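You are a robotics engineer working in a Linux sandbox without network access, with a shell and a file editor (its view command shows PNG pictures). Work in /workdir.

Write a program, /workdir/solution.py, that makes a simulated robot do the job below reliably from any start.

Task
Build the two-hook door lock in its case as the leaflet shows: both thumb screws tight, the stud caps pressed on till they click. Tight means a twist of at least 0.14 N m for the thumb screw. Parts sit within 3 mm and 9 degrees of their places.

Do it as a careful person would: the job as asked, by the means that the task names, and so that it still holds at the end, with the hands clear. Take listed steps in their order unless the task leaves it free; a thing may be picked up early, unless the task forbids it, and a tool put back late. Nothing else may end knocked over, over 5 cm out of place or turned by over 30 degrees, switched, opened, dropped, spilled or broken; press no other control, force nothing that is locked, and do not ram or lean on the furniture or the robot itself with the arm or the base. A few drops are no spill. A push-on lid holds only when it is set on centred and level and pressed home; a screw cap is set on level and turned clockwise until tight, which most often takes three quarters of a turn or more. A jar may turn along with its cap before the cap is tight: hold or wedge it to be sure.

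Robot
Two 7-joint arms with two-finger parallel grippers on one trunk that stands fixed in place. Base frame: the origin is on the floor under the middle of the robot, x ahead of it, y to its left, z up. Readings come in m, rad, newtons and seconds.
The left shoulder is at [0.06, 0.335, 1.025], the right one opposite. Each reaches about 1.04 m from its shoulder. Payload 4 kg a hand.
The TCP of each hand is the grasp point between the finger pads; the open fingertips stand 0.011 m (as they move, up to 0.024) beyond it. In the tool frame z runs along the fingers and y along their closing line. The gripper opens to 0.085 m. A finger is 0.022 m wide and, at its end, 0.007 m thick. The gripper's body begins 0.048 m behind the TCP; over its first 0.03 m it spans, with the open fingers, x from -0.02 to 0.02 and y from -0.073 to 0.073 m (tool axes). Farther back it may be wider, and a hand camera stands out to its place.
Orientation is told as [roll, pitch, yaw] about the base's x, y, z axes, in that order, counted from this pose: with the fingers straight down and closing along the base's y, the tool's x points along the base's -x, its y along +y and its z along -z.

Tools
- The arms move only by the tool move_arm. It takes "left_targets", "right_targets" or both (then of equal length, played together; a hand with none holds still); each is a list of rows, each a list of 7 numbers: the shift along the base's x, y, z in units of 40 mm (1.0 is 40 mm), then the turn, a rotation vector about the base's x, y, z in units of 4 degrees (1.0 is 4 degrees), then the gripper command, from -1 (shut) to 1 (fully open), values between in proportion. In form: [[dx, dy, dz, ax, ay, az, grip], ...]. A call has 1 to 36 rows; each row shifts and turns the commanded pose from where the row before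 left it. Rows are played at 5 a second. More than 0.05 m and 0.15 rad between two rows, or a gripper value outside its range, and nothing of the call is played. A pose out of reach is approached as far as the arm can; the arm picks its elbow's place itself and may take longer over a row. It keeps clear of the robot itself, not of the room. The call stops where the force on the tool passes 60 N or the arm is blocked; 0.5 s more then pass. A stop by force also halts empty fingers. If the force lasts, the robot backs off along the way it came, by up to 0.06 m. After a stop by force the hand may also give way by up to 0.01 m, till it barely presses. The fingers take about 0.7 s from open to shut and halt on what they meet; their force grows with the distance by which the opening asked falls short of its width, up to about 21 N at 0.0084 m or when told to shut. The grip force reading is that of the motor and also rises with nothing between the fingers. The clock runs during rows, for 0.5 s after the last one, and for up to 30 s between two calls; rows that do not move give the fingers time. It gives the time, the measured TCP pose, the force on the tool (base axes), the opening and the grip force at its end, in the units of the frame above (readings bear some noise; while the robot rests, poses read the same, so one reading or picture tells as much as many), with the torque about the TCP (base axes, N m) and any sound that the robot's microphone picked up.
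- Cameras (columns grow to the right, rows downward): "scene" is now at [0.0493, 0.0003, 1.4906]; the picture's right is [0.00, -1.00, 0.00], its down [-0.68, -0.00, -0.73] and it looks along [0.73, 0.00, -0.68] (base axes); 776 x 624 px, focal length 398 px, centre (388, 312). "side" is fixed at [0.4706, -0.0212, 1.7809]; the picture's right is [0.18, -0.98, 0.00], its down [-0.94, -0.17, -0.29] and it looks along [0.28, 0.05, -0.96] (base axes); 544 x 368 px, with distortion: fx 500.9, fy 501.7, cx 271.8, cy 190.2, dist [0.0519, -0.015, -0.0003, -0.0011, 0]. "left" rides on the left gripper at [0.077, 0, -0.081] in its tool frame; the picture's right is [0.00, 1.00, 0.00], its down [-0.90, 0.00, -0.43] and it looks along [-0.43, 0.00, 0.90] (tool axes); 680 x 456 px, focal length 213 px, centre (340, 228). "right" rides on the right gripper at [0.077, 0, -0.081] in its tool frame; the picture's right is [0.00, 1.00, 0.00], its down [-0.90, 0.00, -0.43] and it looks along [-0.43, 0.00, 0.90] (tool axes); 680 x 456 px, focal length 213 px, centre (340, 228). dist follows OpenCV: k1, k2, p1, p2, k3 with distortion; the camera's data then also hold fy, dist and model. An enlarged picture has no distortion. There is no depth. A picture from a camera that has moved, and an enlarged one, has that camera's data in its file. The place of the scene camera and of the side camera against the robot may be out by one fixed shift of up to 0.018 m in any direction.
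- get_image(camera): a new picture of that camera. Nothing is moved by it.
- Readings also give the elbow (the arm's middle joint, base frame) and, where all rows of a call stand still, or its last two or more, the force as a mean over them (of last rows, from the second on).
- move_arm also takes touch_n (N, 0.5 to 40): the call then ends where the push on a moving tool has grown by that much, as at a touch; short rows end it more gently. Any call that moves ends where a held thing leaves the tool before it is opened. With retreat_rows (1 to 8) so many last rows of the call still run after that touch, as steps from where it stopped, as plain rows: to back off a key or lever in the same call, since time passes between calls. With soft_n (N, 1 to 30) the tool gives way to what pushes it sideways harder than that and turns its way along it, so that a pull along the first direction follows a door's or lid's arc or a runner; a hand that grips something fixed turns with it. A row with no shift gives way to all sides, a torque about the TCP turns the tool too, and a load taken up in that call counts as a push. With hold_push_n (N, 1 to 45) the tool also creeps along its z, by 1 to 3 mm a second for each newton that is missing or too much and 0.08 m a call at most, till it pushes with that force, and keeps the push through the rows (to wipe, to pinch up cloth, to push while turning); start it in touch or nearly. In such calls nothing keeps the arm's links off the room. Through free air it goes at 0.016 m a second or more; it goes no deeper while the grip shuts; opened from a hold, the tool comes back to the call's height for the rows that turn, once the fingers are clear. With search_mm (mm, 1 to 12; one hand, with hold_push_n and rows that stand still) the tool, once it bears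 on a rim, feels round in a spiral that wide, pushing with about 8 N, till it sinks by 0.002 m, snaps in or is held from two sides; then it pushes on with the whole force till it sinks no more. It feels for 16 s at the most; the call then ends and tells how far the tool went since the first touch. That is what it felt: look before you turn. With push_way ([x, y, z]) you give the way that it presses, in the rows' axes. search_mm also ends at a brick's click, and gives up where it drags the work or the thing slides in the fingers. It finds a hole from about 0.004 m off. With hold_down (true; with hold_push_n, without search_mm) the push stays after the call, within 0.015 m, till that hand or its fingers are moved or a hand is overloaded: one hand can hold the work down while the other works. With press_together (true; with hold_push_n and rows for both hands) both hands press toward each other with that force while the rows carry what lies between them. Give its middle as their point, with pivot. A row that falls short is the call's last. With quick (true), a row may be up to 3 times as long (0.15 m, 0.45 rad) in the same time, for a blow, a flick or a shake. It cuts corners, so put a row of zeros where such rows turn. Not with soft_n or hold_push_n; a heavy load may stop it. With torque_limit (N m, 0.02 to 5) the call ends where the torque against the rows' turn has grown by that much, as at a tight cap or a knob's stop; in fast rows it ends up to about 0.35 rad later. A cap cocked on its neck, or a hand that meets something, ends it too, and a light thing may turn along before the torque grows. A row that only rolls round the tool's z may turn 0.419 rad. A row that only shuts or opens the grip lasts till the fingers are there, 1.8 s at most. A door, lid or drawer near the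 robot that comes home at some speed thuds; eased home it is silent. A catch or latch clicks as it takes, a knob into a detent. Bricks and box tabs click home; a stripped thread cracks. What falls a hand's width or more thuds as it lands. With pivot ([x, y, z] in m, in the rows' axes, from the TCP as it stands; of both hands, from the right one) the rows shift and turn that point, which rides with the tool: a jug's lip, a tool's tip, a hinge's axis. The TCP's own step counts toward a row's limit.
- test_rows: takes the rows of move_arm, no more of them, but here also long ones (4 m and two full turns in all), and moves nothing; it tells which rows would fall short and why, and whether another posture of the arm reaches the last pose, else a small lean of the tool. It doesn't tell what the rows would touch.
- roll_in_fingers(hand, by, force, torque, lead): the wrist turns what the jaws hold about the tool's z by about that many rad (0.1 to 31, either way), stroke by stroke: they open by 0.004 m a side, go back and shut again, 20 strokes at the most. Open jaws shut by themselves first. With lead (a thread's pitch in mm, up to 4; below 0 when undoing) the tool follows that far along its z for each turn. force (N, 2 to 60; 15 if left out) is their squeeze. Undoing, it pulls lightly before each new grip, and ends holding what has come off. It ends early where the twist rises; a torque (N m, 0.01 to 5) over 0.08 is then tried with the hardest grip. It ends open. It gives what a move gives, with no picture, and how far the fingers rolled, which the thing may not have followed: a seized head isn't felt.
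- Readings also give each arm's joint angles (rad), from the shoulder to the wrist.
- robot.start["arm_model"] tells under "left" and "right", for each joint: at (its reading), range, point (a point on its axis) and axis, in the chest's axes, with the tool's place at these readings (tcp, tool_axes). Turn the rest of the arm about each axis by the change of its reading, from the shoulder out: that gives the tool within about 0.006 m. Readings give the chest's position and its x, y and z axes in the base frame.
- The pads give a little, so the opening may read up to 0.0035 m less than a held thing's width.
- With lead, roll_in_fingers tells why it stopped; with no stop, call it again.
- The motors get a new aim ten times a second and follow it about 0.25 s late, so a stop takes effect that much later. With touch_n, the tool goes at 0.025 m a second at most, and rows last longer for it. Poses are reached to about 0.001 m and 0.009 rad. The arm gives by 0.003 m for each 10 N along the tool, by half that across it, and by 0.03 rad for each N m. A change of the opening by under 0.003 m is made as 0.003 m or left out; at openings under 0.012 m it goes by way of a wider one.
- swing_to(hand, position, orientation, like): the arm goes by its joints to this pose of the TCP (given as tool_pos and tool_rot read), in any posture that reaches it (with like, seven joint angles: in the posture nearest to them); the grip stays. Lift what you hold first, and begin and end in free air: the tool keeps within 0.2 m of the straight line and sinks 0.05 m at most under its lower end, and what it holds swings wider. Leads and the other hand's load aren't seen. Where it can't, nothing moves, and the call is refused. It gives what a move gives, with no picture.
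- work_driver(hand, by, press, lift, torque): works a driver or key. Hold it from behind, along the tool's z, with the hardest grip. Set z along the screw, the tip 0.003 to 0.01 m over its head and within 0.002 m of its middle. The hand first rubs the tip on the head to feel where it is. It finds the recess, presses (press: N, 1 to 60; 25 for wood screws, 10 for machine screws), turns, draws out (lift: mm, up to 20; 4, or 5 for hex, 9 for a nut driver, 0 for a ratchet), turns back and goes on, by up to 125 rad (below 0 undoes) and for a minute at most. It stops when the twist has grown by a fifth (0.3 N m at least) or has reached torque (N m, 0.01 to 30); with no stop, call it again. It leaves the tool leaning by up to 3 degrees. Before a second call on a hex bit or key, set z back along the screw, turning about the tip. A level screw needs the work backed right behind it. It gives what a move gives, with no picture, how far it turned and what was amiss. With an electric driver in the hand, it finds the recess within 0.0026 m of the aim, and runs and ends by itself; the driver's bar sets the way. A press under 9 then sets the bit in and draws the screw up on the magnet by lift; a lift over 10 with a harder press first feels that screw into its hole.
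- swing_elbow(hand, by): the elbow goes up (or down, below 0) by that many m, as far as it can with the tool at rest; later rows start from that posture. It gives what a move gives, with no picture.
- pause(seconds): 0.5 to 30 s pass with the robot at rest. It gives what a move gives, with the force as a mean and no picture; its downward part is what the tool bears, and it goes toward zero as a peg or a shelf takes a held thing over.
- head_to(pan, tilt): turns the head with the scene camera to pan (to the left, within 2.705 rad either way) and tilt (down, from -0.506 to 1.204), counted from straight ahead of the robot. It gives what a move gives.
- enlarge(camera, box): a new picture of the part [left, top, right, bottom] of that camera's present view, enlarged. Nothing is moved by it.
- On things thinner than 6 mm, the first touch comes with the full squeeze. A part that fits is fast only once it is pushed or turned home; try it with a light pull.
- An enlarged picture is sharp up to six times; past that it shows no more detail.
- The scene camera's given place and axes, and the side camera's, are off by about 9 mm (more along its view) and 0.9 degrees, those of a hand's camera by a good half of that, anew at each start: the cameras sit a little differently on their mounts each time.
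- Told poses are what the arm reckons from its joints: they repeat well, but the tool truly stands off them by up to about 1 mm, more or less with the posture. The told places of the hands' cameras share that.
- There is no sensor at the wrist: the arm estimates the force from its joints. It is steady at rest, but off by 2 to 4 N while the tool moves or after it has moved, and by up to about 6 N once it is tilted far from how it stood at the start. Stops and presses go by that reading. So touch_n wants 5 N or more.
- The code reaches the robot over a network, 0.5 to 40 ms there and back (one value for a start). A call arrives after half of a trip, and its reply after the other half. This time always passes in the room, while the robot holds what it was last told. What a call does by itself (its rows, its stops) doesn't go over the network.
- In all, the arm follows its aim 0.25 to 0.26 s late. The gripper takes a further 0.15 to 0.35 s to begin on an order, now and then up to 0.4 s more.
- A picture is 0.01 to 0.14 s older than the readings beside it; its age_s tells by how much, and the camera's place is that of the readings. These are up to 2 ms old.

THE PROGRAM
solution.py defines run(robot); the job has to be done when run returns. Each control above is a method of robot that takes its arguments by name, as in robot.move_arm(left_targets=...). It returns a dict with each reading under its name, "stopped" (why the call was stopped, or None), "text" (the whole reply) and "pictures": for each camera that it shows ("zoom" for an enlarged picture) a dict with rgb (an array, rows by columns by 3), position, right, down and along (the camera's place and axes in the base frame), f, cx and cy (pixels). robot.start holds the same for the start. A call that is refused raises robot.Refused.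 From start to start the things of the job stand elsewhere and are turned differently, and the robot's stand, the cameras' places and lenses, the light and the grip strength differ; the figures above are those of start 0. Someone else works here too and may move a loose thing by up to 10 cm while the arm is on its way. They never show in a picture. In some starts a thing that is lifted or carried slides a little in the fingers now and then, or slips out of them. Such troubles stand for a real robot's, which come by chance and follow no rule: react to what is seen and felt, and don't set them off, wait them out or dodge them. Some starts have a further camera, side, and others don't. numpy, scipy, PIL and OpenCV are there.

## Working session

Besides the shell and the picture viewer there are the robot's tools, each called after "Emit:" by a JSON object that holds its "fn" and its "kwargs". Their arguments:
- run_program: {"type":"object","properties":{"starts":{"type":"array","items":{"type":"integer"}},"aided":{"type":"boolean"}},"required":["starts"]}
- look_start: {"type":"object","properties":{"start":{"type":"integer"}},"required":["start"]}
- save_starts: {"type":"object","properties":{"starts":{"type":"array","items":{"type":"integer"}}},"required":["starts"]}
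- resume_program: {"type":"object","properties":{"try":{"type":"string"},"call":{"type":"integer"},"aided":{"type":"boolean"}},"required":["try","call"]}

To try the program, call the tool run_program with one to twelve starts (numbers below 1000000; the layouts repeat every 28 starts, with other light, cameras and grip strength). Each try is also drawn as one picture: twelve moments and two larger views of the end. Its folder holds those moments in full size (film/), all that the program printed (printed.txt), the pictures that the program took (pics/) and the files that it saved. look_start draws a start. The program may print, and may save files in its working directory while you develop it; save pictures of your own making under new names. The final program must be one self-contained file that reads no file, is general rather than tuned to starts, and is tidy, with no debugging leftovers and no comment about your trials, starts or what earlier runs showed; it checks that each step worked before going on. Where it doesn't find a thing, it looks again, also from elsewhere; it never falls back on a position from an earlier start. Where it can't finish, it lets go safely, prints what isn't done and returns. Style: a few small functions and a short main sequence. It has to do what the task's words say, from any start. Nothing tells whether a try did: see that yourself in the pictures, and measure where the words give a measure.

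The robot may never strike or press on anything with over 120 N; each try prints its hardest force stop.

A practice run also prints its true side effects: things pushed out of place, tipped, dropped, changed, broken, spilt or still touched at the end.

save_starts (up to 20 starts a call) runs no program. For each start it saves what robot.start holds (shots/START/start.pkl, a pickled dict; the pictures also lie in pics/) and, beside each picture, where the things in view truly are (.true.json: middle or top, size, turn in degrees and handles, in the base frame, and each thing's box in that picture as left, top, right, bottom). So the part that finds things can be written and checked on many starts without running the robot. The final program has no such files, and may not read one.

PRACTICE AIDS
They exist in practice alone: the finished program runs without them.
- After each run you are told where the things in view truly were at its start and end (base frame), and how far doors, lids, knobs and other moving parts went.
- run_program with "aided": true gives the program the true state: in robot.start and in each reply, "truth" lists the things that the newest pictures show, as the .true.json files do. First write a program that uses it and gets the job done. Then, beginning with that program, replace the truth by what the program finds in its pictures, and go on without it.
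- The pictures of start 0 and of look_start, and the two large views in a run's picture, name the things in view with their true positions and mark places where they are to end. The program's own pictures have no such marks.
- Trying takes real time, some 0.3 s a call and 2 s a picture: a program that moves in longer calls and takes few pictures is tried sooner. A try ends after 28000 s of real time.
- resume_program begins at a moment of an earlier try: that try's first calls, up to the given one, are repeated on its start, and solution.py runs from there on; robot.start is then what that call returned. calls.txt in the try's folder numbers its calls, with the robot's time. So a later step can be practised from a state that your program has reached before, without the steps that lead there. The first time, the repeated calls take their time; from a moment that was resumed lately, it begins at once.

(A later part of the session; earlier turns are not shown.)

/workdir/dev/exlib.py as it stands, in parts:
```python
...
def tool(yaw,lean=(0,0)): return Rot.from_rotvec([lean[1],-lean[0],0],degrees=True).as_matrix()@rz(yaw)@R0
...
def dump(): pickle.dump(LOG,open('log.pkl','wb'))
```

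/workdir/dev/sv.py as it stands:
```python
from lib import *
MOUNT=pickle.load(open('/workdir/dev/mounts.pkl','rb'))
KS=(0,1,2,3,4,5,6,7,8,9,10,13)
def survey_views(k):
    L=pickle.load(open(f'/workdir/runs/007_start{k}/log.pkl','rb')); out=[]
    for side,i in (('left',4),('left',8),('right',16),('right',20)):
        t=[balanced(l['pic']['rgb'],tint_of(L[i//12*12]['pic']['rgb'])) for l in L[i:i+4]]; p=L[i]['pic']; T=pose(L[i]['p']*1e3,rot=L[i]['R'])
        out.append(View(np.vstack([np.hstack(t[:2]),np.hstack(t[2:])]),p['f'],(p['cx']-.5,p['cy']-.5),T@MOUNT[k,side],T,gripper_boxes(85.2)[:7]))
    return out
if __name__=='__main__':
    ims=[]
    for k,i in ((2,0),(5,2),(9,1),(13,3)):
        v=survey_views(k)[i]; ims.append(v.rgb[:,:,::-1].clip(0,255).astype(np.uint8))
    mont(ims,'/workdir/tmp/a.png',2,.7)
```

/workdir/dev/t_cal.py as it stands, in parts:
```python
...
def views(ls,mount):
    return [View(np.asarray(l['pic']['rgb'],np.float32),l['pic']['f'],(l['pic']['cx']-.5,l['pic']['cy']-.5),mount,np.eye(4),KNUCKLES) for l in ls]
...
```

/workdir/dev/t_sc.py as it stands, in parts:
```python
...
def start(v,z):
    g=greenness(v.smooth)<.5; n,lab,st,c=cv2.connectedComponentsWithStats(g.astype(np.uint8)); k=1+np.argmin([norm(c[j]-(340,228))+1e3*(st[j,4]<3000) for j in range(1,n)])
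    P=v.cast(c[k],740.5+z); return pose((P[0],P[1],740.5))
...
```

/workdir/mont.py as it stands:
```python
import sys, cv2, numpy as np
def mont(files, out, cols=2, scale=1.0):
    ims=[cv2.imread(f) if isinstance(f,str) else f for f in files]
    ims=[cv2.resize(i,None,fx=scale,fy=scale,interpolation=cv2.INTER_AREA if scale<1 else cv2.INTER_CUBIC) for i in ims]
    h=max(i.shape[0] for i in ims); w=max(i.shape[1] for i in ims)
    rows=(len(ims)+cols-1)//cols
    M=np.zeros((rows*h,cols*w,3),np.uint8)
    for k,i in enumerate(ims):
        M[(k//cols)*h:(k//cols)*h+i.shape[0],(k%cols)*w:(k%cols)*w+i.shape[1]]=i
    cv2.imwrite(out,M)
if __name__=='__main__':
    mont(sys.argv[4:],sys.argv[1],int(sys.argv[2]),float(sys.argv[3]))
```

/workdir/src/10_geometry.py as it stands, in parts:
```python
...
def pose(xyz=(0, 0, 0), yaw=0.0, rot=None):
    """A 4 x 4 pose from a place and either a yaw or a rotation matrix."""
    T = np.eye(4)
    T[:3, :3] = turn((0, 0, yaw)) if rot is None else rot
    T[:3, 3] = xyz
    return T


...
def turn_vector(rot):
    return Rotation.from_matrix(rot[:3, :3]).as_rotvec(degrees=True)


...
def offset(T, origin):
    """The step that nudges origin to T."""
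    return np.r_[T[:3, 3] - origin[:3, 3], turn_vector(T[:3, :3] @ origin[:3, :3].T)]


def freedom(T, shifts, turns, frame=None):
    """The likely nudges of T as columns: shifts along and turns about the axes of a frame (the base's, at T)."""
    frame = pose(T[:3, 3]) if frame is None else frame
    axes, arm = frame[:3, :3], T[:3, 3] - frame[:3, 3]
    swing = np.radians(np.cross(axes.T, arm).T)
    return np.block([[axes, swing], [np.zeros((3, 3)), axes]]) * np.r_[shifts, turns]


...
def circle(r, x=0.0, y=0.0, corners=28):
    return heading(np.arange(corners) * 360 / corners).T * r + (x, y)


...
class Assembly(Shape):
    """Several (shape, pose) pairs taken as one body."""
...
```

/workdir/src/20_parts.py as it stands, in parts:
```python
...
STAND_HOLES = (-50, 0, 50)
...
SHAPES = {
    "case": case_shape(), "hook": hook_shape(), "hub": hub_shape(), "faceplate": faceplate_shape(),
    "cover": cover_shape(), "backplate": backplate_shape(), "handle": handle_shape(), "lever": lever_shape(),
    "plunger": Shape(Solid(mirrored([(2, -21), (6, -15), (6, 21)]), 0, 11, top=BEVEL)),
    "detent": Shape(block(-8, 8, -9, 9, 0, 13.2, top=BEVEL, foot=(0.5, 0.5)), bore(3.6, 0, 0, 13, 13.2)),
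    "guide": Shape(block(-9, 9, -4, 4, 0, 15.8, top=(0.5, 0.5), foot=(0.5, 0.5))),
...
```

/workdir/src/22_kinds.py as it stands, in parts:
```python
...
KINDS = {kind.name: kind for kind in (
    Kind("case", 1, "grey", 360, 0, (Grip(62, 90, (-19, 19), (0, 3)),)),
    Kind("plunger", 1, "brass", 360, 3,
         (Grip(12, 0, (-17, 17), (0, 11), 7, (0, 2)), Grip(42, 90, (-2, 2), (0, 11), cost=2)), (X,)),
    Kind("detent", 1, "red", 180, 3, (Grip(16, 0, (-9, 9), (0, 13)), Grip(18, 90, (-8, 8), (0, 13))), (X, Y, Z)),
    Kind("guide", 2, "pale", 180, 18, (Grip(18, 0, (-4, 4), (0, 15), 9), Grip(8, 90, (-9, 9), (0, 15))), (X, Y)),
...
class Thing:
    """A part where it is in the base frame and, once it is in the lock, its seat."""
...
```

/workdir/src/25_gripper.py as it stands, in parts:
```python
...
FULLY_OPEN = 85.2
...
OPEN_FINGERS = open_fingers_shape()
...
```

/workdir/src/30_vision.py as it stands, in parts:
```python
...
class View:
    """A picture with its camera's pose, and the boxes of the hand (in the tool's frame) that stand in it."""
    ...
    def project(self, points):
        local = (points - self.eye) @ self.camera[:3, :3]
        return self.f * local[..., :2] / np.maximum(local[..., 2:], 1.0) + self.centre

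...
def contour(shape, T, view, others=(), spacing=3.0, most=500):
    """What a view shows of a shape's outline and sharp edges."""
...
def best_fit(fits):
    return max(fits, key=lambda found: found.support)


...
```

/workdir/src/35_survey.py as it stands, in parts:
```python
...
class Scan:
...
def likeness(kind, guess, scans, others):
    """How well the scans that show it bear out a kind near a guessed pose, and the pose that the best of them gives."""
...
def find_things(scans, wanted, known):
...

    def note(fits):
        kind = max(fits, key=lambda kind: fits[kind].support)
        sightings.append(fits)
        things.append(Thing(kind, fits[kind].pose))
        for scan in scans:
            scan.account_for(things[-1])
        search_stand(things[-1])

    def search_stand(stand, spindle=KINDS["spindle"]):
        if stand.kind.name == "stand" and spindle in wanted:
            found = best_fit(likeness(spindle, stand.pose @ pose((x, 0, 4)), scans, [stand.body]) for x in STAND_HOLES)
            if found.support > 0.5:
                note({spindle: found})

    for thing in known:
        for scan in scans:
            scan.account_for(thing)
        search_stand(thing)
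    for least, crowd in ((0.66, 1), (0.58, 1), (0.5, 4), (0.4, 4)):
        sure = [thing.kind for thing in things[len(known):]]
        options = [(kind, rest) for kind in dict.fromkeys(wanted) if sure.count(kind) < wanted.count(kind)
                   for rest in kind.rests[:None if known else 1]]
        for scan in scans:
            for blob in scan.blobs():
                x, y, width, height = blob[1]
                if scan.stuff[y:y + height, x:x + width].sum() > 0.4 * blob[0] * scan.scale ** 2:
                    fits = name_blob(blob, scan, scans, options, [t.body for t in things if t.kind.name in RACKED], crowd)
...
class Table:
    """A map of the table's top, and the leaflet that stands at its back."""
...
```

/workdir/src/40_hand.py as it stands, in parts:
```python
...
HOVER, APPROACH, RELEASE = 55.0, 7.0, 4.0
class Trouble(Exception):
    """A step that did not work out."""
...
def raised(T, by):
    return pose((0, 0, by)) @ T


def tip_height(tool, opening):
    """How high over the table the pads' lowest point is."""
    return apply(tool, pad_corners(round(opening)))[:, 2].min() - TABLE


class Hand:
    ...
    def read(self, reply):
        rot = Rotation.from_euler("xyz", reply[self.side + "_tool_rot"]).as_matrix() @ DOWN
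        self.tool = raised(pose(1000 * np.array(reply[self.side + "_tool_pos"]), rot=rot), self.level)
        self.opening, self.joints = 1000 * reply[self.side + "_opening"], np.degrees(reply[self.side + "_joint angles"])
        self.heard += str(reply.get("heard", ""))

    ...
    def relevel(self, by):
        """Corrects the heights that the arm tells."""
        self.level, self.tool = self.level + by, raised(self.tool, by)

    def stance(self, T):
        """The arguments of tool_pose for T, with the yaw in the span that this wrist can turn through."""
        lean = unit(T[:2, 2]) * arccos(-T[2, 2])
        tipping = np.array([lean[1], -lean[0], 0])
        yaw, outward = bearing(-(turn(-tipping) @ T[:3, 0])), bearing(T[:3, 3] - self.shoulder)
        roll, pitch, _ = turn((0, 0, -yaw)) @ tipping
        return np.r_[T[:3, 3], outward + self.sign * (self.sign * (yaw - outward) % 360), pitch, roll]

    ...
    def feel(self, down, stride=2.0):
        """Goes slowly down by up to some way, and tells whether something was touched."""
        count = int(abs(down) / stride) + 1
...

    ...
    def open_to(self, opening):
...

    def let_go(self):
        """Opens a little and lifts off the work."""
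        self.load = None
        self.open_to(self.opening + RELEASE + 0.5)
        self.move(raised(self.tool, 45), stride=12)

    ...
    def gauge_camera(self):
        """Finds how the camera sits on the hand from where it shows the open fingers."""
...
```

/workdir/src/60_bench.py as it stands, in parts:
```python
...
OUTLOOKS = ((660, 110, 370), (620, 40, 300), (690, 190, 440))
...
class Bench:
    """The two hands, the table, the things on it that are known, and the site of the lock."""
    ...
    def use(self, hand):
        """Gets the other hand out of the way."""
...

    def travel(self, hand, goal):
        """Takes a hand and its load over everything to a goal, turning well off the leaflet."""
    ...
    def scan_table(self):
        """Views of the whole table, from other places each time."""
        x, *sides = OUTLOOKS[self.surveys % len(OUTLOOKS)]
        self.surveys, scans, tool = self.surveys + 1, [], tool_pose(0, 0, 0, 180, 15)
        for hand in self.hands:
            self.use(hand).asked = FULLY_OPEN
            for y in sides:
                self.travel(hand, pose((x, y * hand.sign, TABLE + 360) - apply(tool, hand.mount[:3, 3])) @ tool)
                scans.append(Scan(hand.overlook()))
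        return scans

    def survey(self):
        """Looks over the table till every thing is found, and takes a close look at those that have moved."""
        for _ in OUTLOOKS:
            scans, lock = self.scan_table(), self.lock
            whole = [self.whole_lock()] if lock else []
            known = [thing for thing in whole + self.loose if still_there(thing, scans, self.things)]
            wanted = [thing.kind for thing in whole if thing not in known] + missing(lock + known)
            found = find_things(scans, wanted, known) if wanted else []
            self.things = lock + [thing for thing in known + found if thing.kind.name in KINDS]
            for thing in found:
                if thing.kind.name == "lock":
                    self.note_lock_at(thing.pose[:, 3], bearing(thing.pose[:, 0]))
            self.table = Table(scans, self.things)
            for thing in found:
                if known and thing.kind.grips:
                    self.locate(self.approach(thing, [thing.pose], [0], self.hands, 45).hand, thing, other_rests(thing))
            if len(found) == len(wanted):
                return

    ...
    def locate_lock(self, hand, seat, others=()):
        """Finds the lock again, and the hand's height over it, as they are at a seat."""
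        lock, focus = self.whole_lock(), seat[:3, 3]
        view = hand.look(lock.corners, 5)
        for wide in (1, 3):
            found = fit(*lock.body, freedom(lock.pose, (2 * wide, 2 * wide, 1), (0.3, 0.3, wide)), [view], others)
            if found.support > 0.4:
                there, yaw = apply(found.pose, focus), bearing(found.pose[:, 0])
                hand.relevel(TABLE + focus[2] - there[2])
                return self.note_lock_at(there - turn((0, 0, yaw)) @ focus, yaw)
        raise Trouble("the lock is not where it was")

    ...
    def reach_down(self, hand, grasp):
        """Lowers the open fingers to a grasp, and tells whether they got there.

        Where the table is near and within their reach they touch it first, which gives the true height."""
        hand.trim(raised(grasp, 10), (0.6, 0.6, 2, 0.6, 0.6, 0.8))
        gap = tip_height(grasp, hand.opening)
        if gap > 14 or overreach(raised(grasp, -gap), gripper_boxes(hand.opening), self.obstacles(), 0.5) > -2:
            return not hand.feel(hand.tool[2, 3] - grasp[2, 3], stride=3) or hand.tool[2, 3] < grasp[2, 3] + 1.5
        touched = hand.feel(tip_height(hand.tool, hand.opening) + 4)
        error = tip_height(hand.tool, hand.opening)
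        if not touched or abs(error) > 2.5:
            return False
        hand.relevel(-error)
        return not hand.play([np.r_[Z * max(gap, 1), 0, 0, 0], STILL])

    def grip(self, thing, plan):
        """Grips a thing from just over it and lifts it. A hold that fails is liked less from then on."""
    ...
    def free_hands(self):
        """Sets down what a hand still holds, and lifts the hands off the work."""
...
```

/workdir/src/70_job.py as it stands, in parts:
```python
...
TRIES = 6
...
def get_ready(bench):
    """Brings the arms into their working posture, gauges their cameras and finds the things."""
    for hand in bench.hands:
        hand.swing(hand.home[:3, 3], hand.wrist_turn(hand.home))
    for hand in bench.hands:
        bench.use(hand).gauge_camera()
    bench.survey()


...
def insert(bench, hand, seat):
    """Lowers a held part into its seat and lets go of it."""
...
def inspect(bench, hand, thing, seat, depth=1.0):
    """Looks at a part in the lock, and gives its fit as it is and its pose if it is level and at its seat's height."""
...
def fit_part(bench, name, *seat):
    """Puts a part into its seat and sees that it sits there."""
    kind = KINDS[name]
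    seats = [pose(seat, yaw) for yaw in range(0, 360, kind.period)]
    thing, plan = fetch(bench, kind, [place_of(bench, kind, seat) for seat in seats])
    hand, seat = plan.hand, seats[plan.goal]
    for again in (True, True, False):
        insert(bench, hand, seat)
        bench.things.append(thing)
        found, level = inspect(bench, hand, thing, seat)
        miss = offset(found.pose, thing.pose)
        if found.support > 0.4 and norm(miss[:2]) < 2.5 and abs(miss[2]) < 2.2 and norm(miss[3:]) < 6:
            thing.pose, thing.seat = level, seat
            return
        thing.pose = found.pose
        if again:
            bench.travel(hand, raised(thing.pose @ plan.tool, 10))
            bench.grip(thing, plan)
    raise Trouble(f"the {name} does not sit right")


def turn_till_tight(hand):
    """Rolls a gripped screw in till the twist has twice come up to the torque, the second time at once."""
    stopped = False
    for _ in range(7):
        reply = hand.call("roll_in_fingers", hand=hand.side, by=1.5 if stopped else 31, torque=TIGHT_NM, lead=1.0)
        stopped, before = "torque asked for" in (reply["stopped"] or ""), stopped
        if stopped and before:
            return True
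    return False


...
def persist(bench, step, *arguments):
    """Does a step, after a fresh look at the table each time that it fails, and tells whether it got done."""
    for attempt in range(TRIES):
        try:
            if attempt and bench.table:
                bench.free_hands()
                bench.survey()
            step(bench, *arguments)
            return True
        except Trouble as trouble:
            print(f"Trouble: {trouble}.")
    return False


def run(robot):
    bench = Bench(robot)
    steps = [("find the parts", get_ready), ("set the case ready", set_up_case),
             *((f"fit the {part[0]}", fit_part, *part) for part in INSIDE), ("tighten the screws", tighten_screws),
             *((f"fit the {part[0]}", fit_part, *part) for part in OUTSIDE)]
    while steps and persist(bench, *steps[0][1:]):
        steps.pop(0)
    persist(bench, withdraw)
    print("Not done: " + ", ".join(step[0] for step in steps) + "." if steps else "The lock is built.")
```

```bash
cd /workdir; python - <<'EOF'
p='/workdir/src/70_job.py'; s=open(p).read()
s=s.replace('''    """Brings the arms into their working posture, gauges their cameras and finds the things."""''','''    """Brings the arms into their working posture and gauges their cameras."""''')
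s=s.replace('''        bench.use(hand).gauge_camera()
    bench.survey()
''','''        bench.use(hand).gauge_camera()
''')
s=s.replace('''    steps = [("find the parts", get_ready), ("set the case ready", set_up_case),''','''    steps = [("ready the hands", get_ready), ("find the parts", Bench.survey), ("set the case ready", set_up_case),''')
a=s.index("    for again in (True, True, False):"); b=s.index("def turn_till_tight")
s=s[:a]+'''    for again, least in ((False, 0.4), (True, 0.2), (True, 0.2)):
        if again:
            bench.travel(hand, raised(thing.pose @ plan.tool, 10))
            bench.grip(thing, plan)
        insert(bench, hand, seat)
        bench.things.append(thing)
        found, level = inspect(bench, hand, thing, seat)
        miss = offset(found.pose, thing.pose)
        if found.support > least and norm(miss[:2]) < 2.5 and abs(miss[2]) < 2.2 and norm(miss[3:]) < 6:
            thing.pose, thing.seat = level, seat
            return
        if found.support > 0.4:
            thing.pose = found.pose
    raise Trouble(f"the {name} does not sit right")


'''+s[b:]
s=s.replace('''    """Does a step, after a fresh look at the table each time that it fails, and tells whether it got done."""
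    for attempt in range(TRIES):
        try:
            if attempt and bench.table:
                bench.free_hands()
                bench.survey()
''','''    """Does a step, with a new look at the table after each failure, and tells whether it got done.

    Half way through the tries it no longer trusts what it took the loose things for."""
    for attempt in range(TRIES):
        try:
            if attempt and bench.table:
                bench.free_hands()
                bench.survey(afresh=attempt == TRIES // 2)
''')
open(p,'w').write(s)
p='/workdir/src/60_bench.py'; s=open(p).read()
s=s.replace('''    def survey(self):
        """Looks over the table till every thing is found, and takes a close look at those that have moved."""
        for _ in OUTLOOKS:
            scans, lock = self.scan_table(), self.lock
''','''    def survey(self, afresh=False):
        """Looks over the table till every thing is found, and takes a close look at those that have moved."""
        for k in range(len(OUTLOOKS)):
            scans, lock = self.scan_table(), self.lock
            if afresh and not k:
                self.things = lock
''')
s=s.replace('''            self.use(hand).asked = FULLY_OPEN
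            for y in sides:''','''            self.use(hand).asked = FULLY_OPEN
            hand.relevel(-hand.level)
            for y in sides:''')
s=s.replace("hand.feel(tip_height(hand.tool, hand.opening) + 4)","hand.feel(tip_height(hand.tool, hand.opening) + 6)")
s=s.replace("if not touched or abs(error) > 2.5:","if not touched or error > 2.5:")
open(p,'w').write(s)
p='/workdir/src/40_hand.py'; s=open(p).read()
s=s.replace('''        """Opens a little and lifts off the work."""
        self.load = None
        self.open_to(self.opening + RELEASE + 0.5)
''','''        """Opens a grip a little and lifts off the work."""
        self.load = None
        if not self.asked:
            self.open_to(self.opening + RELEASE + 0.5)
''')
open(p,'w').write(s)
EOF
cat > dev/harness.py <<'EOF'
import pickle as _pk, json as _js, glob as _gl, os as _os, time as _tm, sys, traceback
np.set_printoptions(suppress=True,linewidth=200,precision=2)
_N=[0]
def start_no(): return int(_os.getcwd().split('start')[-1].split('_')[0])
def overlay(v,items,tag,others=()):
    im=v.rgb[:,:,::-1].clip(0,255).astype(np.uint8).copy()
    for shape,T in items:
        c=contour(shape,T,v,others,spacing=5,most=900)
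        for u,o in zip(v.project(c.points),c.outline): cv2.circle(im,tuple(np.round(u*16).astype(int)),12,(255,0,255) if o else (255,200,0),-1,cv2.LINE_AA,4)
    cv2.putText(im,tag,(4,16),0,.55,(0,0,255),2); cv2.imwrite(f'o{_N[0]:03d}.jpg',im)
def sp(T): return f"{T[:3,3].round(1)} {turn_vector(T).round(1)}"
_LOG=open('log.txt','w'); _T=[0]; _CALLS=[0]; _B=[None]; _R=[None]
def log(*a): _flush(); print(f'{_T[0]:.0f}s c{_CALLS[0]} o{_N[0]}',*a,file=_LOG,flush=True)
class _Robot:
    def __init__(s,r): s._r=r; s.start=r.start; s.Refused=r.Refused
    def __getattr__(s,n):
        f=getattr(s._r,n)
        def g(**a):
            _flush(); _CALLS[0]+=1
            r=f(**a)
            if 'time_s' in r:
                _T[0]=r['time_s']; _R[0]=r
                if r['right_elbow'][1]<-.5 or r['left_elbow'][1]>.5: log('  ELBOW',r['left_elbow'],r['right_elbow'])
            if n not in('enlarge','get_image'):
                extra=[l for l in r['text'].splitlines() if not l.startswith(('left_','right_','time_s','chest','head')) and 'joints allow' not in l and 'changed by as much as was asked' not in l and not('touch_n' in a and 'touch' in l)]
                if extra: log('  text:',n,' | '.join(extra)[:300])
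            return r
        return g
def _name(shape): return [(_name(s),T) for s,T in shape.bodies] if isinstance(shape,Assembly) else [k for k,s in SHAPES.items() if s is shape][0]
def _dumpview(v): return dict(rgb=cv2.imencode('.jpg',(v.rgb*.7).clip(0,255).astype(np.uint8),[1,95])[1],f=v.f,centre=v.centre,camera=v.camera,tool=v.tool,boxes=v.boxes)
_fit=fit; _PEND=[]
def _flush():
    if not _PEND: return
    P=_PEND[:]; _PEND.clear(); who,shape,guess,spread,v,others,f=max(P,key=lambda p:p[-1].support if len(P)<14 else p[-1].evidence); _N[0]+=1
    name=_name(shape); short=name if isinstance(name,str) else 'lock'
    overlay(v,[(shape,f.pose)],f'{_N[0]} {who} {short} {f.support:.2f}',others)
    _pk.dump(dict(name=name,who=who,guess=guess,spread=spread,found=f.pose,others=[(_name(o),T) for o,T in others],**_dumpview(v)),open(f'f{_N[0]:03d}.pkl','wb'))
    show=P if len(P)<4 else [P[0],(who,shape,P[0][2],spread,v,others,f)]
    fr=v.tool[:3,:3].T if who=='locate_in_hand' else np.eye(3)
    log('   fit',who,short,' | '.join(f'{p[-1].support:.2f} {(offset(p[-1].pose,p[2]).reshape(2,3)@fr.T).ravel().round(1)}' for p in show))
def fit(shape,guess,spread,views,others=()):
    f=_fit(shape,guess,spread,views,others); fr=sys._getframe(1)
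    while fr.f_code.co_name.startswith('<') or fr.f_code.co_name in('near','best_fit'): fr=fr.f_back
    if shape is OPEN_FINGERS:
        if len(views)==3: log('   gauge',f'{f.support:.2f}')
    elif views[0].size[0]==680: _PEND.append((fr.f_code.co_name,shape,guess,spread,views[0],others,f))
    return f
def _wrap(owner,name,before=None,after=None):
    g=globals(); old=getattr(owner,name) if owner else g[name]
    def new(*a,**k):
        if before: before(*a,**k)
        r=old(*a,**k)
        if after: after(r,*a,**k)
        return r
    setattr(owner,name,new) if owner else g.__setitem__(name,new)
_GOAL=[None]
def _rel(h):
    o=offset(h.tool,_GOAL[0]).reshape(2,3); return (o@(_B[0].site[:3,:3] if _B[0].site is not None else np.eye(3))).ravel().round(1)
_wrap(Bench,'pick',lambda b,t,*a:log('PICK',t.kind.name,sp(t.pose)),lambda p,b,t,goals,e:log('  picked',p.hand.side,p.hold.grip.width,f'open {p.hand.opening:.1f} cost {p.cost:.1f} stance',p.hand.stance(p.hand.tool).round(),'goal',sp(goals[p.goal])))
_wrap(Bench,'reach_down',lambda b,h,g:setattr(h,'lv0',h.level),lambda r,b,h,g:log('   reach',r,f'level {h.lv0:.1f}->{h.level:.1f} gap {tip_height(g,h.opening):.1f} off',offset(h.tool,g).round(1)))
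_wrap(Bench,'set_down',lambda b,h,s:log('  SETDOWN',h.load.thing.kind.name,sp(s)))
_wrap(None,'press_home',lambda h,g:(_GOAL.__setitem__(0,g),log('   touch',h.load.thing.kind.name,_rel(h),f'level {h.level:.1f}')),lambda r,h,g:log('   pressed',r,_rel(h),_R[0][h.side+'_force']))
_wrap(None,'inspect',None,lambda r,b,h,t,s,**k:log('  VERIFY',t.kind.name,f'{r[0].support:.2f}',offset(inv(b.site)@r[0].pose,s).round(1),'level',offset(inv(b.site)@r[1],s)[[0,1,5]].round(1)))
def _rolled(r,h,control,**a):
    if control=='roll_in_fingers': log('   rolled',a['by'],a['torque'],h.tool[:3,3].round(1),r[h.side+'_moment'],r.get('truth') and 'T')
_wrap(Hand,'call',None,_rolled)
_SV=[0]
def _scanned(scans,b):
    _SV[0]+=1; _pk.dump(dict(views=[_dumpview(s.view) for s in scans],state=_state(b,0)),open(f's{_CALLS[0]:04d}.pkl','wb'))
_wrap(Bench,'scan_table',None,_scanned)
_wrap(None,'find_things',None,lambda r,s,w,k:log('SURVEY wanted',len(w) if len(w)>6 else [x.name for x in w],'found',len(r) if len(r)>6 else [(t.kind.name,sp(t.pose)) for t in r]))
def _state(b,step):
    return dict(start=start_no(),time=_T[0],calls=_CALLS[0],step=step,hands=[{k:v for k,v in h.__dict__.items() if k not in('robot','load')} for h in b.hands],
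        things=[dict(t.__dict__,kind=t.kind.name) for t in b.things],table=b.table.__dict__ if b.table else None,
        rest={k:v for k,v in b.__dict__.items() if k not in('hands','things','table')})
def _restore(b,d):
    for h,x in zip(b.hands,d['hands']): h.__dict__.update(x)
    b.things=[Thing(**dict(t,kind=KINDS[t['kind']])) for t in d['things']]
    if d['table']: b.table=Table.__new__(Table); b.table.__dict__.update(d['table'])
    b.__dict__.update(d['rest']); _CALLS[0]=d['calls']; _T[0]=d['time']; _STEP[1]=d['step']
_STEP=[0,0]; _init=Bench.__init__
def _init2(self,robot):
    t=robot.start['time_s']; _B[0]=self
    if 'left_tool_pos' not in robot.start or 'chest position' not in robot.start: robot.start.update(robot.pause(seconds=.5))
    _init(self,robot)
    if t==0: return
    for f in sorted(_gl.glob(f'/workdir/runs/*_start{start_no()}*/ck_*.pkl'))[::-1]:
        d=_pk.load(open(f,'rb'))
        if 'step' in d and abs(d['time']-t)<.6 and np.allclose([h['tool'][:2,3] for h in d['hands']],[1000*np.array(robot.start[s+'_tool_pos'][:2]) for s in('left','right')],atol=.5): _restore(self,d); log('resumed',f); return
    raise SystemExit('no checkpoint at %s'%t)
Bench.__init__=_init2
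_persist=persist; _STOP=[999]
def persist(bench,step,*a):
    _STEP[0]+=1
    if _STEP[0]<_STEP[1]: return True
    if _STEP[0]>_STOP[0] and step is not withdraw: return False
    _pk.dump(_state(bench,_STEP[0]),open(f'ck_{_CALLS[0]:04d}.pkl','wb')); log('STEP',_STEP[0],step.__name__,*a[:1])
    return _persist(bench,step,*a)
_Trouble=Trouble.__init__
def _tr(self,*a): _Trouble(self,*a); log('TROUBLE',*a)
Trouble.__init__=_tr
_run=run
def run(robot):
    t=_tm.time()
    try: _run(_Robot(robot))
    except Exception: log(traceback.format_exc()); print('EXC',traceback.format_exc()[-300:])
    log('END real',round(_tm.time()-t),'cpu',round(_tm.process_time()))
EOF
cat > dev/refit.py <<'EOF'
import sys,pickle,glob; sys.path.insert(0,'/workdir/dev')
from lib import *
def shape_of(n): return SHAPES[n] if isinstance(n,str) else Assembly([(SHAPES[k],T) for k,T in n])
def view_of(d): return View(cv2.imdecode(d['rgb'],1).astype(np.float32)/.7,d['f'],d['centre'],d['camera'],d['tool'],d['boxes'])
def load(f):
    d=pickle.load(open(f,'rb')); d['view']=view_of(d); d['others']=[(shape_of(n),T) for n,T in d['others']]; d['shape']=shape_of(d['name'])
    return d
EOF
cat > tmp/t4.py <<'EOF'
import sys; sys.path.insert(0,'/workdir/dev')
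from refit import *
# joint lock fit on the old dumps, and supports of plain fits with bareness
for run in ('012_start3','012_start4','012_start1','012_start2'):
    S={}
    for f in sorted(glob.glob(f'/workdir/runs/{run}/f*.pkl')):
        d=load(f); t0=time.time()
        if d['who']=='locate_lock':
            bodies=[(d['shape'],d['guess'])]+d['others'][:-1]; site=[T for s,T in bodies if s is SHAPES['case']][0]
            A=Assembly([(s,inv(site)@T) for s,T in bodies]); r=fit(A,site,freedom(site,(2,2,1),(.3,.3,1)),[d['view']],d['others'][-1:])
            o=offset(r.pose@inv(site)@d['guess'],d['found'])
            S.setdefault('lock',[]).append(f"{r.support:.2f}({norm(o[:2]):.1f},{o[2]:.1f})")
        else:
            r=fit(d['shape'],d['guess'],d['spread'],[d['view']],d['others']); S.setdefault(d['who'],[]).append(f"{d['name'][:3]}{r.support:.2f}")
    for k,v in S.items(): print(run,k,' '.join(v))
    print(time.time()-t0)
EOF
./build.sh dev/harness.py; python tmp/t4.py
```

```text
012_start3 locate hoo0.65 cas0.66 plu0.62 det0.79 det0.80 gui0.79 gui0.77 gui0.76 hub0.77 hoo0.72 hoo0.77 bar0.89 fac0.96 cov0.91 scr0.64 scr0.66 bac0.89 spi0.78 lev0.64 cyl0.67 han0.80 cap0.88 cap0.86
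012_start3 locate_in_hand hoo0.61 cas0.61 plu0.70 det0.56 gui0.80 gui0.76 gui0.85 gui0.81 gui0.80 hub0.74 hoo0.52 hoo0.69 bar0.85 fac0.86 cov0.79 scr0.64 scr0.46 bac0.84 spi0.55 lev0.77 cyl0.65 han0.69 cap0.68 cap0.70
012_start3 lock 0.62(0.0,-0.1) 0.61(0.0,-0.0) 0.61(0.0,-0.0) 0.59(0.1,-0.1) 0.65(0.0,-0.0) 0.63(0.0,-0.0) 0.63(0.1,-0.0) 0.63(0.0,0.0) 0.60(0.1,0.1) 0.59(0.1,0.1) 0.67(0.0,-0.0) 0.66(0.0,0.1) 0.62(0.0,0.0) 0.61(0.0,0.0) 0.63(0.1,0.1) 0.64(0.1,0.0) 0.69(0.1,0.2) 0.66(0.1,0.2) 0.72(0.1,0.1) 0.68(0.3,0.0) 0.58(0.8,0.1) 0.84(0.2,0.4) 0.64(0.2,0.2) 0.62(0.4,-0.3) 0.87(0.0,-0.1) 0.85(0.1,-0.1) 0.76(0.0,-0.3) 0.76(0.1,-0.0) 0.78(0.1,0.2) 0.82(0.2,0.0) 0.84(0.1,-0.0) 0.83(0.1,-0.1) 0.60(0.6,-0.4) 0.61(0.5,-0.3) 0.81(0.1,-0.2) 0.76(0.1,-0.1) 0.73(0.2,-0.1) 0.72(0.1,-0.3) 0.76(0.1,-0.1) 0.70(0.2,0.2)
012_start3 fit_part plu0.55 det0.63 gui0.83 gui0.75 hub0.69 hoo0.72 hoo0.74 bar0.88 fac0.92 cov0.90 scr0.67 scr0.66 bac0.87 spi0.73 lev0.85 cyl0.76 han0.54 cap0.87 cap0.96
0.014395952224731445
012_start4 locate fac0.93 cas0.65 plu0.53 det0.77 gui0.83 gui0.77 hub0.69 hoo0.76 hoo0.78 bar0.88 fac-0.03 fac0.95 cov0.73 scr0.72 scr0.74 bac0.89 spi0.70 lev0.59 cyl0.75 han0.79 cap0.77 cap0.52 cap0.71 cap0.41
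012_start4 locate_in_hand fac0.84 cas0.62 plu0.58 det0.58 gui0.78 gui0.74 hub0.78 hoo0.71 hoo0.68 bar0.78 fac0.87 cov0.76 scr0.64 scr0.72 bac0.85 spi0.59 lev0.70 cyl0.65 han0.64 cap0.69 cap0.80 cap0.33 cap0.49 cap0.31 cap0.11 cap0.65 cap0.52
012_start4 lock 0.58(0.0,-0.0) 0.57(0.0,-0.0) 0.60(0.0,-0.0) 0.61(0.0,0.0) 0.59(0.0,-0.0) 0.59(0.0,0.1) 0.61(0.0,0.0) 0.59(0.0,-0.0) 0.67(0.0,0.1) 0.66(0.0,0.0) 0.58(0.0,-0.0) 0.57(0.0,-0.0) 0.60(0.2,0.1) 0.61(0.1,0.1) 0.72(0.1,0.1) 0.70(0.0,0.1) 0.59(0.4,-0.0) 0.59(0.5,0.0) 0.59(2.3,0.8) 0.71(1.1,0.2) 0.48(0.5,0.0) 0.51(0.6,-0.5) 0.55(0.6,-0.6) 0.46(0.5,0.1) 0.59(0.5,0.2) 0.63(0.2,0.3) 0.70(0.3,0.5) 0.63(0.1,0.2) 0.64(0.3,0.5) 0.65(0.3,0.4) 0.43(1.2,0.1) 0.47(0.1,-0.5) 0.66(0.5,-0.1) 0.61(0.4,0.4) 0.53(1.4,1.8) 0.55(2.1,1.4) 0.41(1.0,0.8) 0.46(1.2,1.3) 0.48(0.3,1.3) 0.45(0.3,0.9) 0.42(0.7,-0.3) 0.40(0.3,0.1)
012_start4 fit_part plu0.62 det0.76 gui0.70 gui0.72 hub0.69 hoo0.74 hoo0.76 bar0.80 fac0.95 cov0.89 scr0.71 scr0.72 bac0.87 spi0.79 lev0.81 cyl0.85 han0.70 cap0.74 cap0.93
0.02145528793334961
012_start1 locate gui0.77 fac0.93 cas0.65 plu0.46 det0.76 gui0.77 gui0.79 hub0.78 hub0.79 hoo0.69 hoo0.76 hoo0.76 hoo0.70 bar0.89 fac0.91 cov0.77 scr0.65 scr0.16
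012_start1 locate_in_hand gui0.86 fac0.87 cas0.63 plu0.69 det0.61 gui0.33 gui0.56 hub0.72 hoo0.72 hoo0.32 hoo0.12 hoo0.69 hoo0.33 hoo0.16 hoo0.72 hoo0.32 hoo0.67 bar0.78 fac0.82 cov0.77 scr0.68
012_start1 lock 0.42(0.4,0.0) 0.55(0.1,-0.0) 0.67(0.0,0.1) 0.65(0.0,0.1) 0.55(0.1,0.0) 0.54(0.1,0.0) 0.59(0.2,0.0) 0.54(0.1,-0.0) 0.65(0.1,0.1) 0.63(0.1,0.1) 0.58(0.1,0.0) 0.56(0.1,0.0) 0.58(0.0,-0.1) 0.57(0.1,-0.1) 0.56(0.1,-0.0) 0.58(0.0,-0.0) 0.55(0.0,0.0) 0.56(0.1,0.1) 0.59(0.2,0.1) 0.70(0.1,0.1) 0.67(0.0,0.1) 0.67(0.1,0.5) 0.51(0.7,-0.3) 0.59(1.3,0.4) 0.80(0.5,0.7) 0.60(0.5,-0.3) 0.50(0.5,0.1)
012_start1 fit_part plu0.64 det0.66 gui0.75 gui0.80 hub0.68 hoo0.73 hoo0.74 bar0.88 fac0.90 cov0.91 scr0.69
0.03439688682556152
012_start2 locate cas0.63 plu0.69 det0.81 gui0.72 gui0.81 hub0.72 hoo0.77 hoo0.81 bar0.90 fac0.20 fac0.95 cov0.87 cov0.87
012_start2 locate_in_hand cas0.58 plu0.63 det0.60 gui0.11 gui0.74 hub0.69 hoo0.68 hoo0.72 bar0.73 fac0.73 fac0.68 fac0.43 fac0.85
012_start2 lock 0.53(0.4,-0.0) 0.59(0.1,-0.0) 0.70(0.0,0.1) 0.66(0.0,0.3) 0.58(0.0,0.0) 0.59(0.1,0.1) 0.54(0.1,0.1) 0.58(0.1,0.0) 0.59(0.1,-0.2) 0.60(0.1,0.0) 0.58(0.3,0.2) 0.55(0.2,0.2) 0.63(0.1,0.1) 0.63(0.1,0.1) 0.59(0.2,0.4) 0.55(0.1,0.4) 0.65(0.0,0.3) 0.68(0.1,-0.0) 0.64(0.1,0.6) 0.60(0.1,0.4)
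012_start2 fit_part plu0.61 det0.74 gui0.70 gui0.63 hub0.66 hoo0.73 hoo0.78 bar0.81 fac0.94
0.05474686622619629
```

```bash
cd /workdir/dev; python t_sv.py 2>&1 | tail -14
```

```text
0 23s []
1 10s ['MISSING spindle']
2 12s []
3 11s ['bar off [-0.9  2.9 -2.5] 0', 'MISSING spindle']
4 10s ['MISSING spindle']
5 10s ['MISSING spindle']
6 11s ['hub off [-1.1  3.3  0.5] -1', 'detent off [-1.1  3.7 -0.4] 0', 'MISSING spindle']
7 10s ['MISSING spindle']
8 12s []
9 9s ['detent off [ 5.5  0.6 -0.4] 0', 'MISSING spindle']
10 9s ['MISSING spindle']
13 8s ['MISSING spindle']
```

```bash
cd /workdir; diff tmp/src_v1/35_survey.py src/35_survey.py; python mont.py tmp/m.png 3 0.8 runs/012_start4/o0{88,91,95}.jpg runs/012_start4/o{106,111,110}.jpg 2>&1 | tail -1; grep 'locate_lock' runs/012_start4/log.txt | tail -24
```

```text
81c81
<         for yaw in np.arange(0, kind.period, 30 if kind.period == ROUND else 5 if shape.radius > 60 else 12):
---
>         for yaw in kind.yaws(rest, 5 if shape.radius > 60 else 15):
112c112
<     return [pose(place, yaw) @ pose(-middle) @ T for place in places for yaw in ((0, 180) if kind.period == 360 else (0,))]
---
>     return [pose(place, yaw) @ pose(-middle) @ T for place in places for yaw in (0, 180) if yaw in kind.yaws(T, 180)]
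115,116c115,116
< def name_blob(blob, scan, scans, kinds, others, crowd):
<     """Fits of the kinds that a blob may be, or be a part of where it is up to crowd times their size."""
---
> def name_blob(blob, scan, scans, options, others, crowd):
>     """Fits of the (kind, rest) options that a blob may be, or be a part of where it is up to crowd times their size."""
118,121c118,120
<     matches = []
<     for kind in kinds:
<         rest = pose((0, 0, 9 if kind.name in RACKED else 0))
<         spot = scan.view.cast(centre, TABLE)
---
>     spot, matches, fits = scan.view.cast(centre, TABLE), [], {}
>     for kind, rest in options:
>         rest = pose((0, 0, 9 if kind.name in RACKED else 0)) @ rest
127,134c126,129
<     return {kind: max((likeness(kind, guess, scans, others) for guess in variants(kind, T, scan.view)),
<                       key=lambda found: found.support)
<             for score, T, kind in matches if score > least}
< 
< 
< def spindle_in(stand, scans):
<     fits = [likeness(KINDS["spindle"], stand.pose @ pose((x, 0, 4)), scans, [stand.body]) for x in STAND_HOLES]
<     return max(fits, key=lambda found: found.support)
---
>     for score, T, kind in matches:
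>         for guess in variants(kind, T, scan.view) if score > least else ():
>             fits[kind] = best_fit([likeness(kind, guess, scans, others), fits.get(kind, Fit(guess, 0.0))])
>     return fits
138,139c133,136
<     """The things that the scans show besides the known ones; wanted lists the kind of each that there should be."""
<     sightings, bodies = [], []
---
>     """The things that the scans show besides the known ones; wanted lists the kind of each that there should be.
> 
>     Where some are known already, the others may have had a fall."""
>     sightings, things = [], list(known)
143d139
<         thing = Thing(kind, fits[kind].pose)
145c141
<         bodies.append(thing.body)
---
>         things.append(Thing(kind, fits[kind].pose))
147,148c143,150
<             scan.account_for(thing)
<         return thing
---
>             scan.account_for(things[-1])
>         search_stand(things[-1])
> 
>     def search_stand(stand, spindle=KINDS["spindle"]):
>         if stand.kind.name == "stand" and spindle in wanted:
>             found = best_fit(likeness(spindle, stand.pose @ pose((x, 0, 4)), scans, [stand.body]) for x in STAND_HOLES)
>             if found.support > 0.5:
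>                 note({spindle: found})
150,151c152,155
<     for scan, thing in itertools.product(scans, known):
<         scan.account_for(thing)
---
>     for thing in known:
>         for scan in scans:
>             scan.account_for(thing)
>         search_stand(thing)
153,154c157,159
<         sure = [max(fits, key=lambda kind: fits[kind].support) for fits in sightings]
<         kinds = [kind for kind in dict.fromkeys(wanted) if sure.count(kind) < wanted.count(kind)]
---
>         sure = [thing.kind for thing in things[len(known):]]
>         options = [(kind, rest) for kind in dict.fromkeys(wanted) if sure.count(kind) < wanted.count(kind)
>                    for rest in kind.rests[:None if known else 1]]
158,164c163,166
<                 if scan.stuff[y:y + height, x:x + width].sum() < 0.4 * blob[0] * scan.scale ** 2:
<                     continue
<                 fits = name_blob(blob, scan, scans, kinds, [b for b in bodies if b[1][2, 3] > TABLE + 3], crowd)
<                 if fits and max(found.support for found in fits.values()) > least:
<                     thing = note(fits)
<                     if thing.kind.name == "stand" and KINDS["spindle"] in wanted:
<                         note({KINDS["spindle"]: spindle_in(thing, scans)})
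---
>                 if scan.stuff[y:y + height, x:x + width].sum() > 0.4 * blob[0] * scan.scale ** 2:
>                     fits = name_blob(blob, scan, scans, options, [t.body for t in things if t.kind.name in RACKED], crowd)
>                     if fits and best_fit(fits.values()).support > least:
>                         note(fits)
166c168
<     pairs = zip(*linear_sum_assignment(scores.reshape(-1, len(wanted)), maximize=True))
---
>     pairs = zip(*linear_sum_assignment(scores.reshape(len(sightings), len(wanted)), maximize=True))
167a170,175
> 
> 
> def still_there(thing, scans, things):
>     others = [other.body for other in things if other is not thing and other.kind.name in RACKED + ("stand",)]
>     found = likeness(thing.kind, thing.pose, scans, others)
>     return found.support > 0.55 and norm(apply(found.pose, thing.kind.shape.middle) - thing.middle) < 5
570s c328 o53    fit locate_lock case 0.48 [ 0.4  1.6 -0.7  0.  -0.  -0.1]
581s c336 o54    fit locate_lock case 0.77 [ 0.5 -3.2  0.8 -0.   0.   0.3]
615s c352 o58    fit locate_lock cover 0.53 [-1.   0.2  0.1  0.1 -0.1  0.2]
805s c361 o59    fit locate_lock cover 0.56 [ 0.3  0.3  0.2  0.2 -0.1 -0.1]
834s c377 o63    fit locate_lock cover 0.59 [ 0.1  0.6  0.5 -0.1  0.  -0.3]
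1023s c386 o64    fit locate_lock cover 0.44 [ 0.3 -0.1 -0.8  0.1 -0.1  0.1]
1052s c401 o68    fit locate_lock cover 0.88 [0.  0.2 0.4 0.1 0.  0. ]
1061s c406 o69    fit locate_lock cover 0.88 [0.2 0.  0.3 0.1 0.  0.1]
1089s c422 o73    fit locate_lock cover 0.90 [ 0.3 -0.8 -0.2 -0.1  0.  -0.1]
1106s c433 o74    fit locate_lock cover 0.89 [-0.1 -0.   0.   0.   0.  -0. ]
1130s c446 o78    fit locate_lock cover 0.83 [-0.2  1.  -0.3  0.   0.   0. ]
1141s c453 o79    fit locate_lock cover 0.85 [-0.1 -0.3 -0.   0.   0.   0. ]
1195s c470 o83    fit locate_lock cover 0.52 [-0.6 -0.2 -0.1  0.2 -0.3 -0.2]
1205s c477 o84    fit locate_lock cover 0.59 [-0.   0.1  0.2  0.2 -0.3  0.1]
1231s c492 o88    fit locate_lock cover 0.87 [ 0.3  0.3 -0.2  0.1 -0.   0.1]
1243s c500 o89    fit locate_lock cover 0.69 [-0.2  0.3 -0.5 -0.  -0.  -0.1]
1268s c515 o93    fit locate_lock cover 0.73 [-0.2  0.3 -2.1  0.  -0.   0.1]
1299s c528 o95    fit locate_lock cover 0.85 [-2.3  1.2 -0.3  0.1  0.   1. ]
1381s c578 o99    fit locate_lock cover 0.80 [ 4.  -0.9  0.3  0.1 -0.   0.6]
1412s c592 o101    fit locate_lock cover 0.82 [ 0.2  0.2 -0.6 -0.1  0.1 -1.2]
1510s c644 o105    fit locate_lock cover 0.80 [ 0.5  0.8 -1.5  0.  -0.  -0.1]
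1527s c656 o106    fit locate_lock cover 0.77 [ 0.2  0.4 -0.3  0.2 -0.  -0.1]
1570s c674 o110    fit locate_lock cover 0.67 [ 0.1  0.2  1.6 -0.4  0.1  0.3]
1582s c682 o111    fit locate_lock cover 0.65 [-0.5  0.   0.5  0.1  0.   0.2]
```

View /workdir/tmp/m.png

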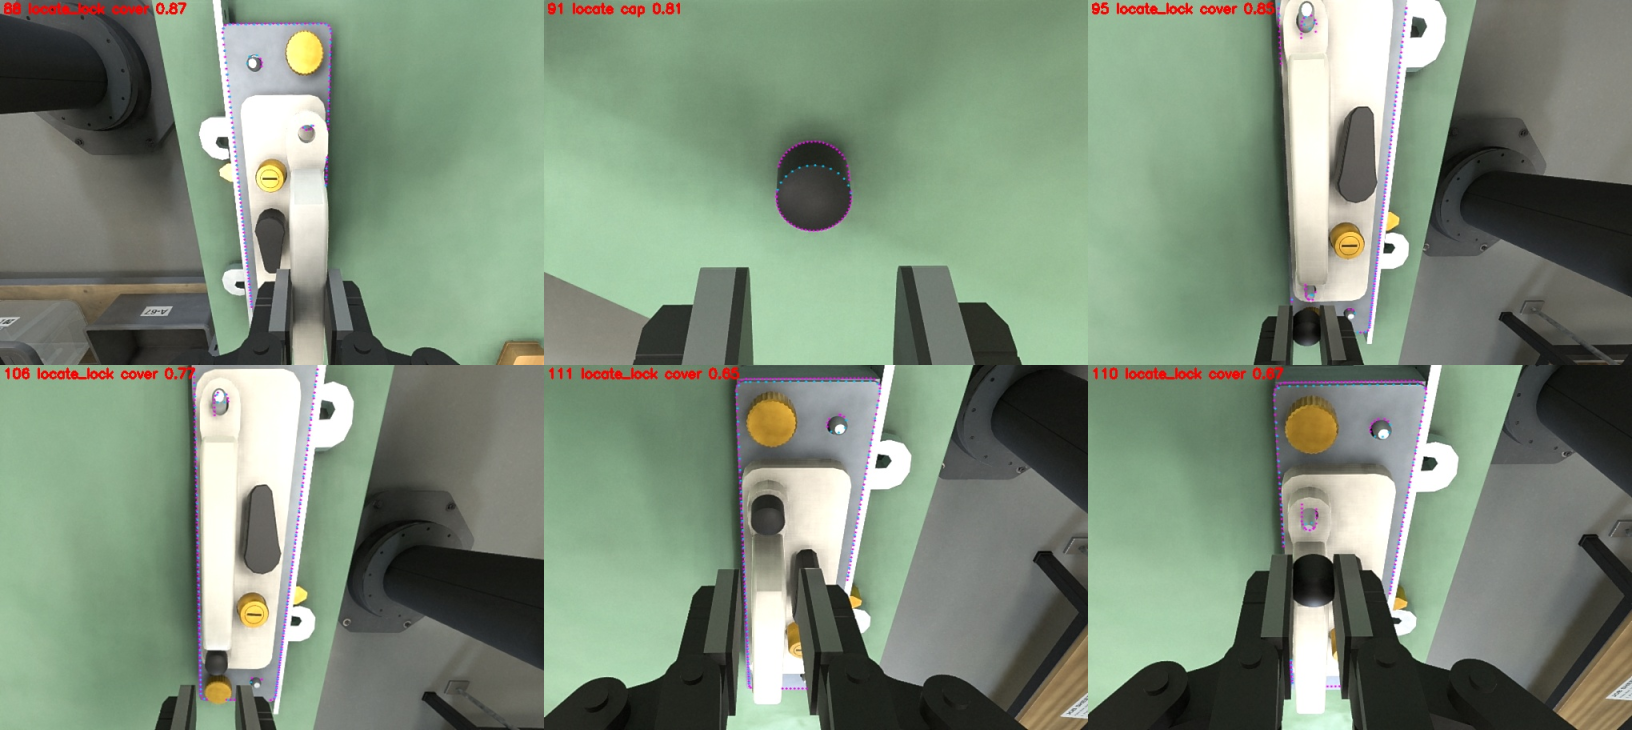

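```bash
cd /workdir; python - <<'EOF'
p='/workdir/src/35_survey.py'; s=open(p).read()
a=s.index("    def note(fits):"); b=s.index("    for least, crowd in")
s=s[:a]+'''    def note(fits):
        kind = max(fits, key=lambda kind: fits[kind].support)
        sightings.append(fits)
        things.append(Thing(kind, fits[kind].pose))
        account_for(things[-1])

    def account_for(thing, spindle=KINDS["spindle"]):
        if thing.kind.name == "stand" and spindle in wanted:
            found = best_fit(likeness(spindle, thing.pose @ pose((x, 0, 4)), scans, [thing.body]) for x in STAND_HOLES)
            print('   spindle', [round(likeness(spindle, thing.pose @ pose((x, 0, 4)), scans, [thing.body]).support,2) for x in STAND_HOLES])
            if found.support > 0.5:
                note({spindle: found})
        for scan in scans:
            scan.account_for(thing)

    for thing in known:
        account_for(thing)
'''+s[b:]
open(p,'w').write(s)
EOF
sed -i 's/if found.support > 0.4:\n                there/X/' src/60_bench.py
python - <<'EOF'
p='/workdir/src/60_bench.py'; s=open(p).read()
s=s.replace('''            if found.support > 0.4:
                there''','''            if found.support > least:
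                there''').replace("for wide in (1, 3):","for wide, least in ((1, 0.42), (3, 0.3)):")
open(p,'w').write(s)
EOF
cd dev; python t_sv.py 2>&1 | tail -24
```

```text
   spindle [np.float64(0.63), np.float64(0.12), np.float64(0.13)]
0 22s []
   spindle [np.float64(0.6), np.float64(0.17), np.float64(0.16)]
1 11s []
   spindle [np.float64(0.62), np.float64(0.16), np.float64(0.2)]
2 12s []
   spindle [np.float64(0.61), np.float64(0.15), np.float64(0.17)]
3 11s ['bar off [-0.9  2.9 -2.5] 0']
   spindle [np.float64(0.61), np.float64(0.15), np.float64(0.15)]
4 10s []
   spindle [np.float64(0.62), np.float64(0.14), np.float64(0.17)]
5 10s []
   spindle [np.float64(0.6), np.float64(0.14), np.float64(0.15)]
6 11s ['hub off [-1.1  3.3  0.5] -1', 'detent off [-1.1  3.7 -0.4] 0']
   spindle [np.float64(0.61), np.float64(0.16), np.float64(0.15)]
7 11s []
   spindle [np.float64(0.62), np.float64(0.14), np.float64(0.17)]
8 15s []
   spindle [np.float64(0.6), np.float64(0.16), np.float64(0.16)]
9 11s ['detent off [ 5.5  0.6 -0.4] 0']
   spindle [np.float64(0.6), np.float64(0.15), np.float64(0.18)]
10 11s []
   spindle [np.float64(0.61), np.float64(0.15), np.float64(0.16)]
13 9s []
```

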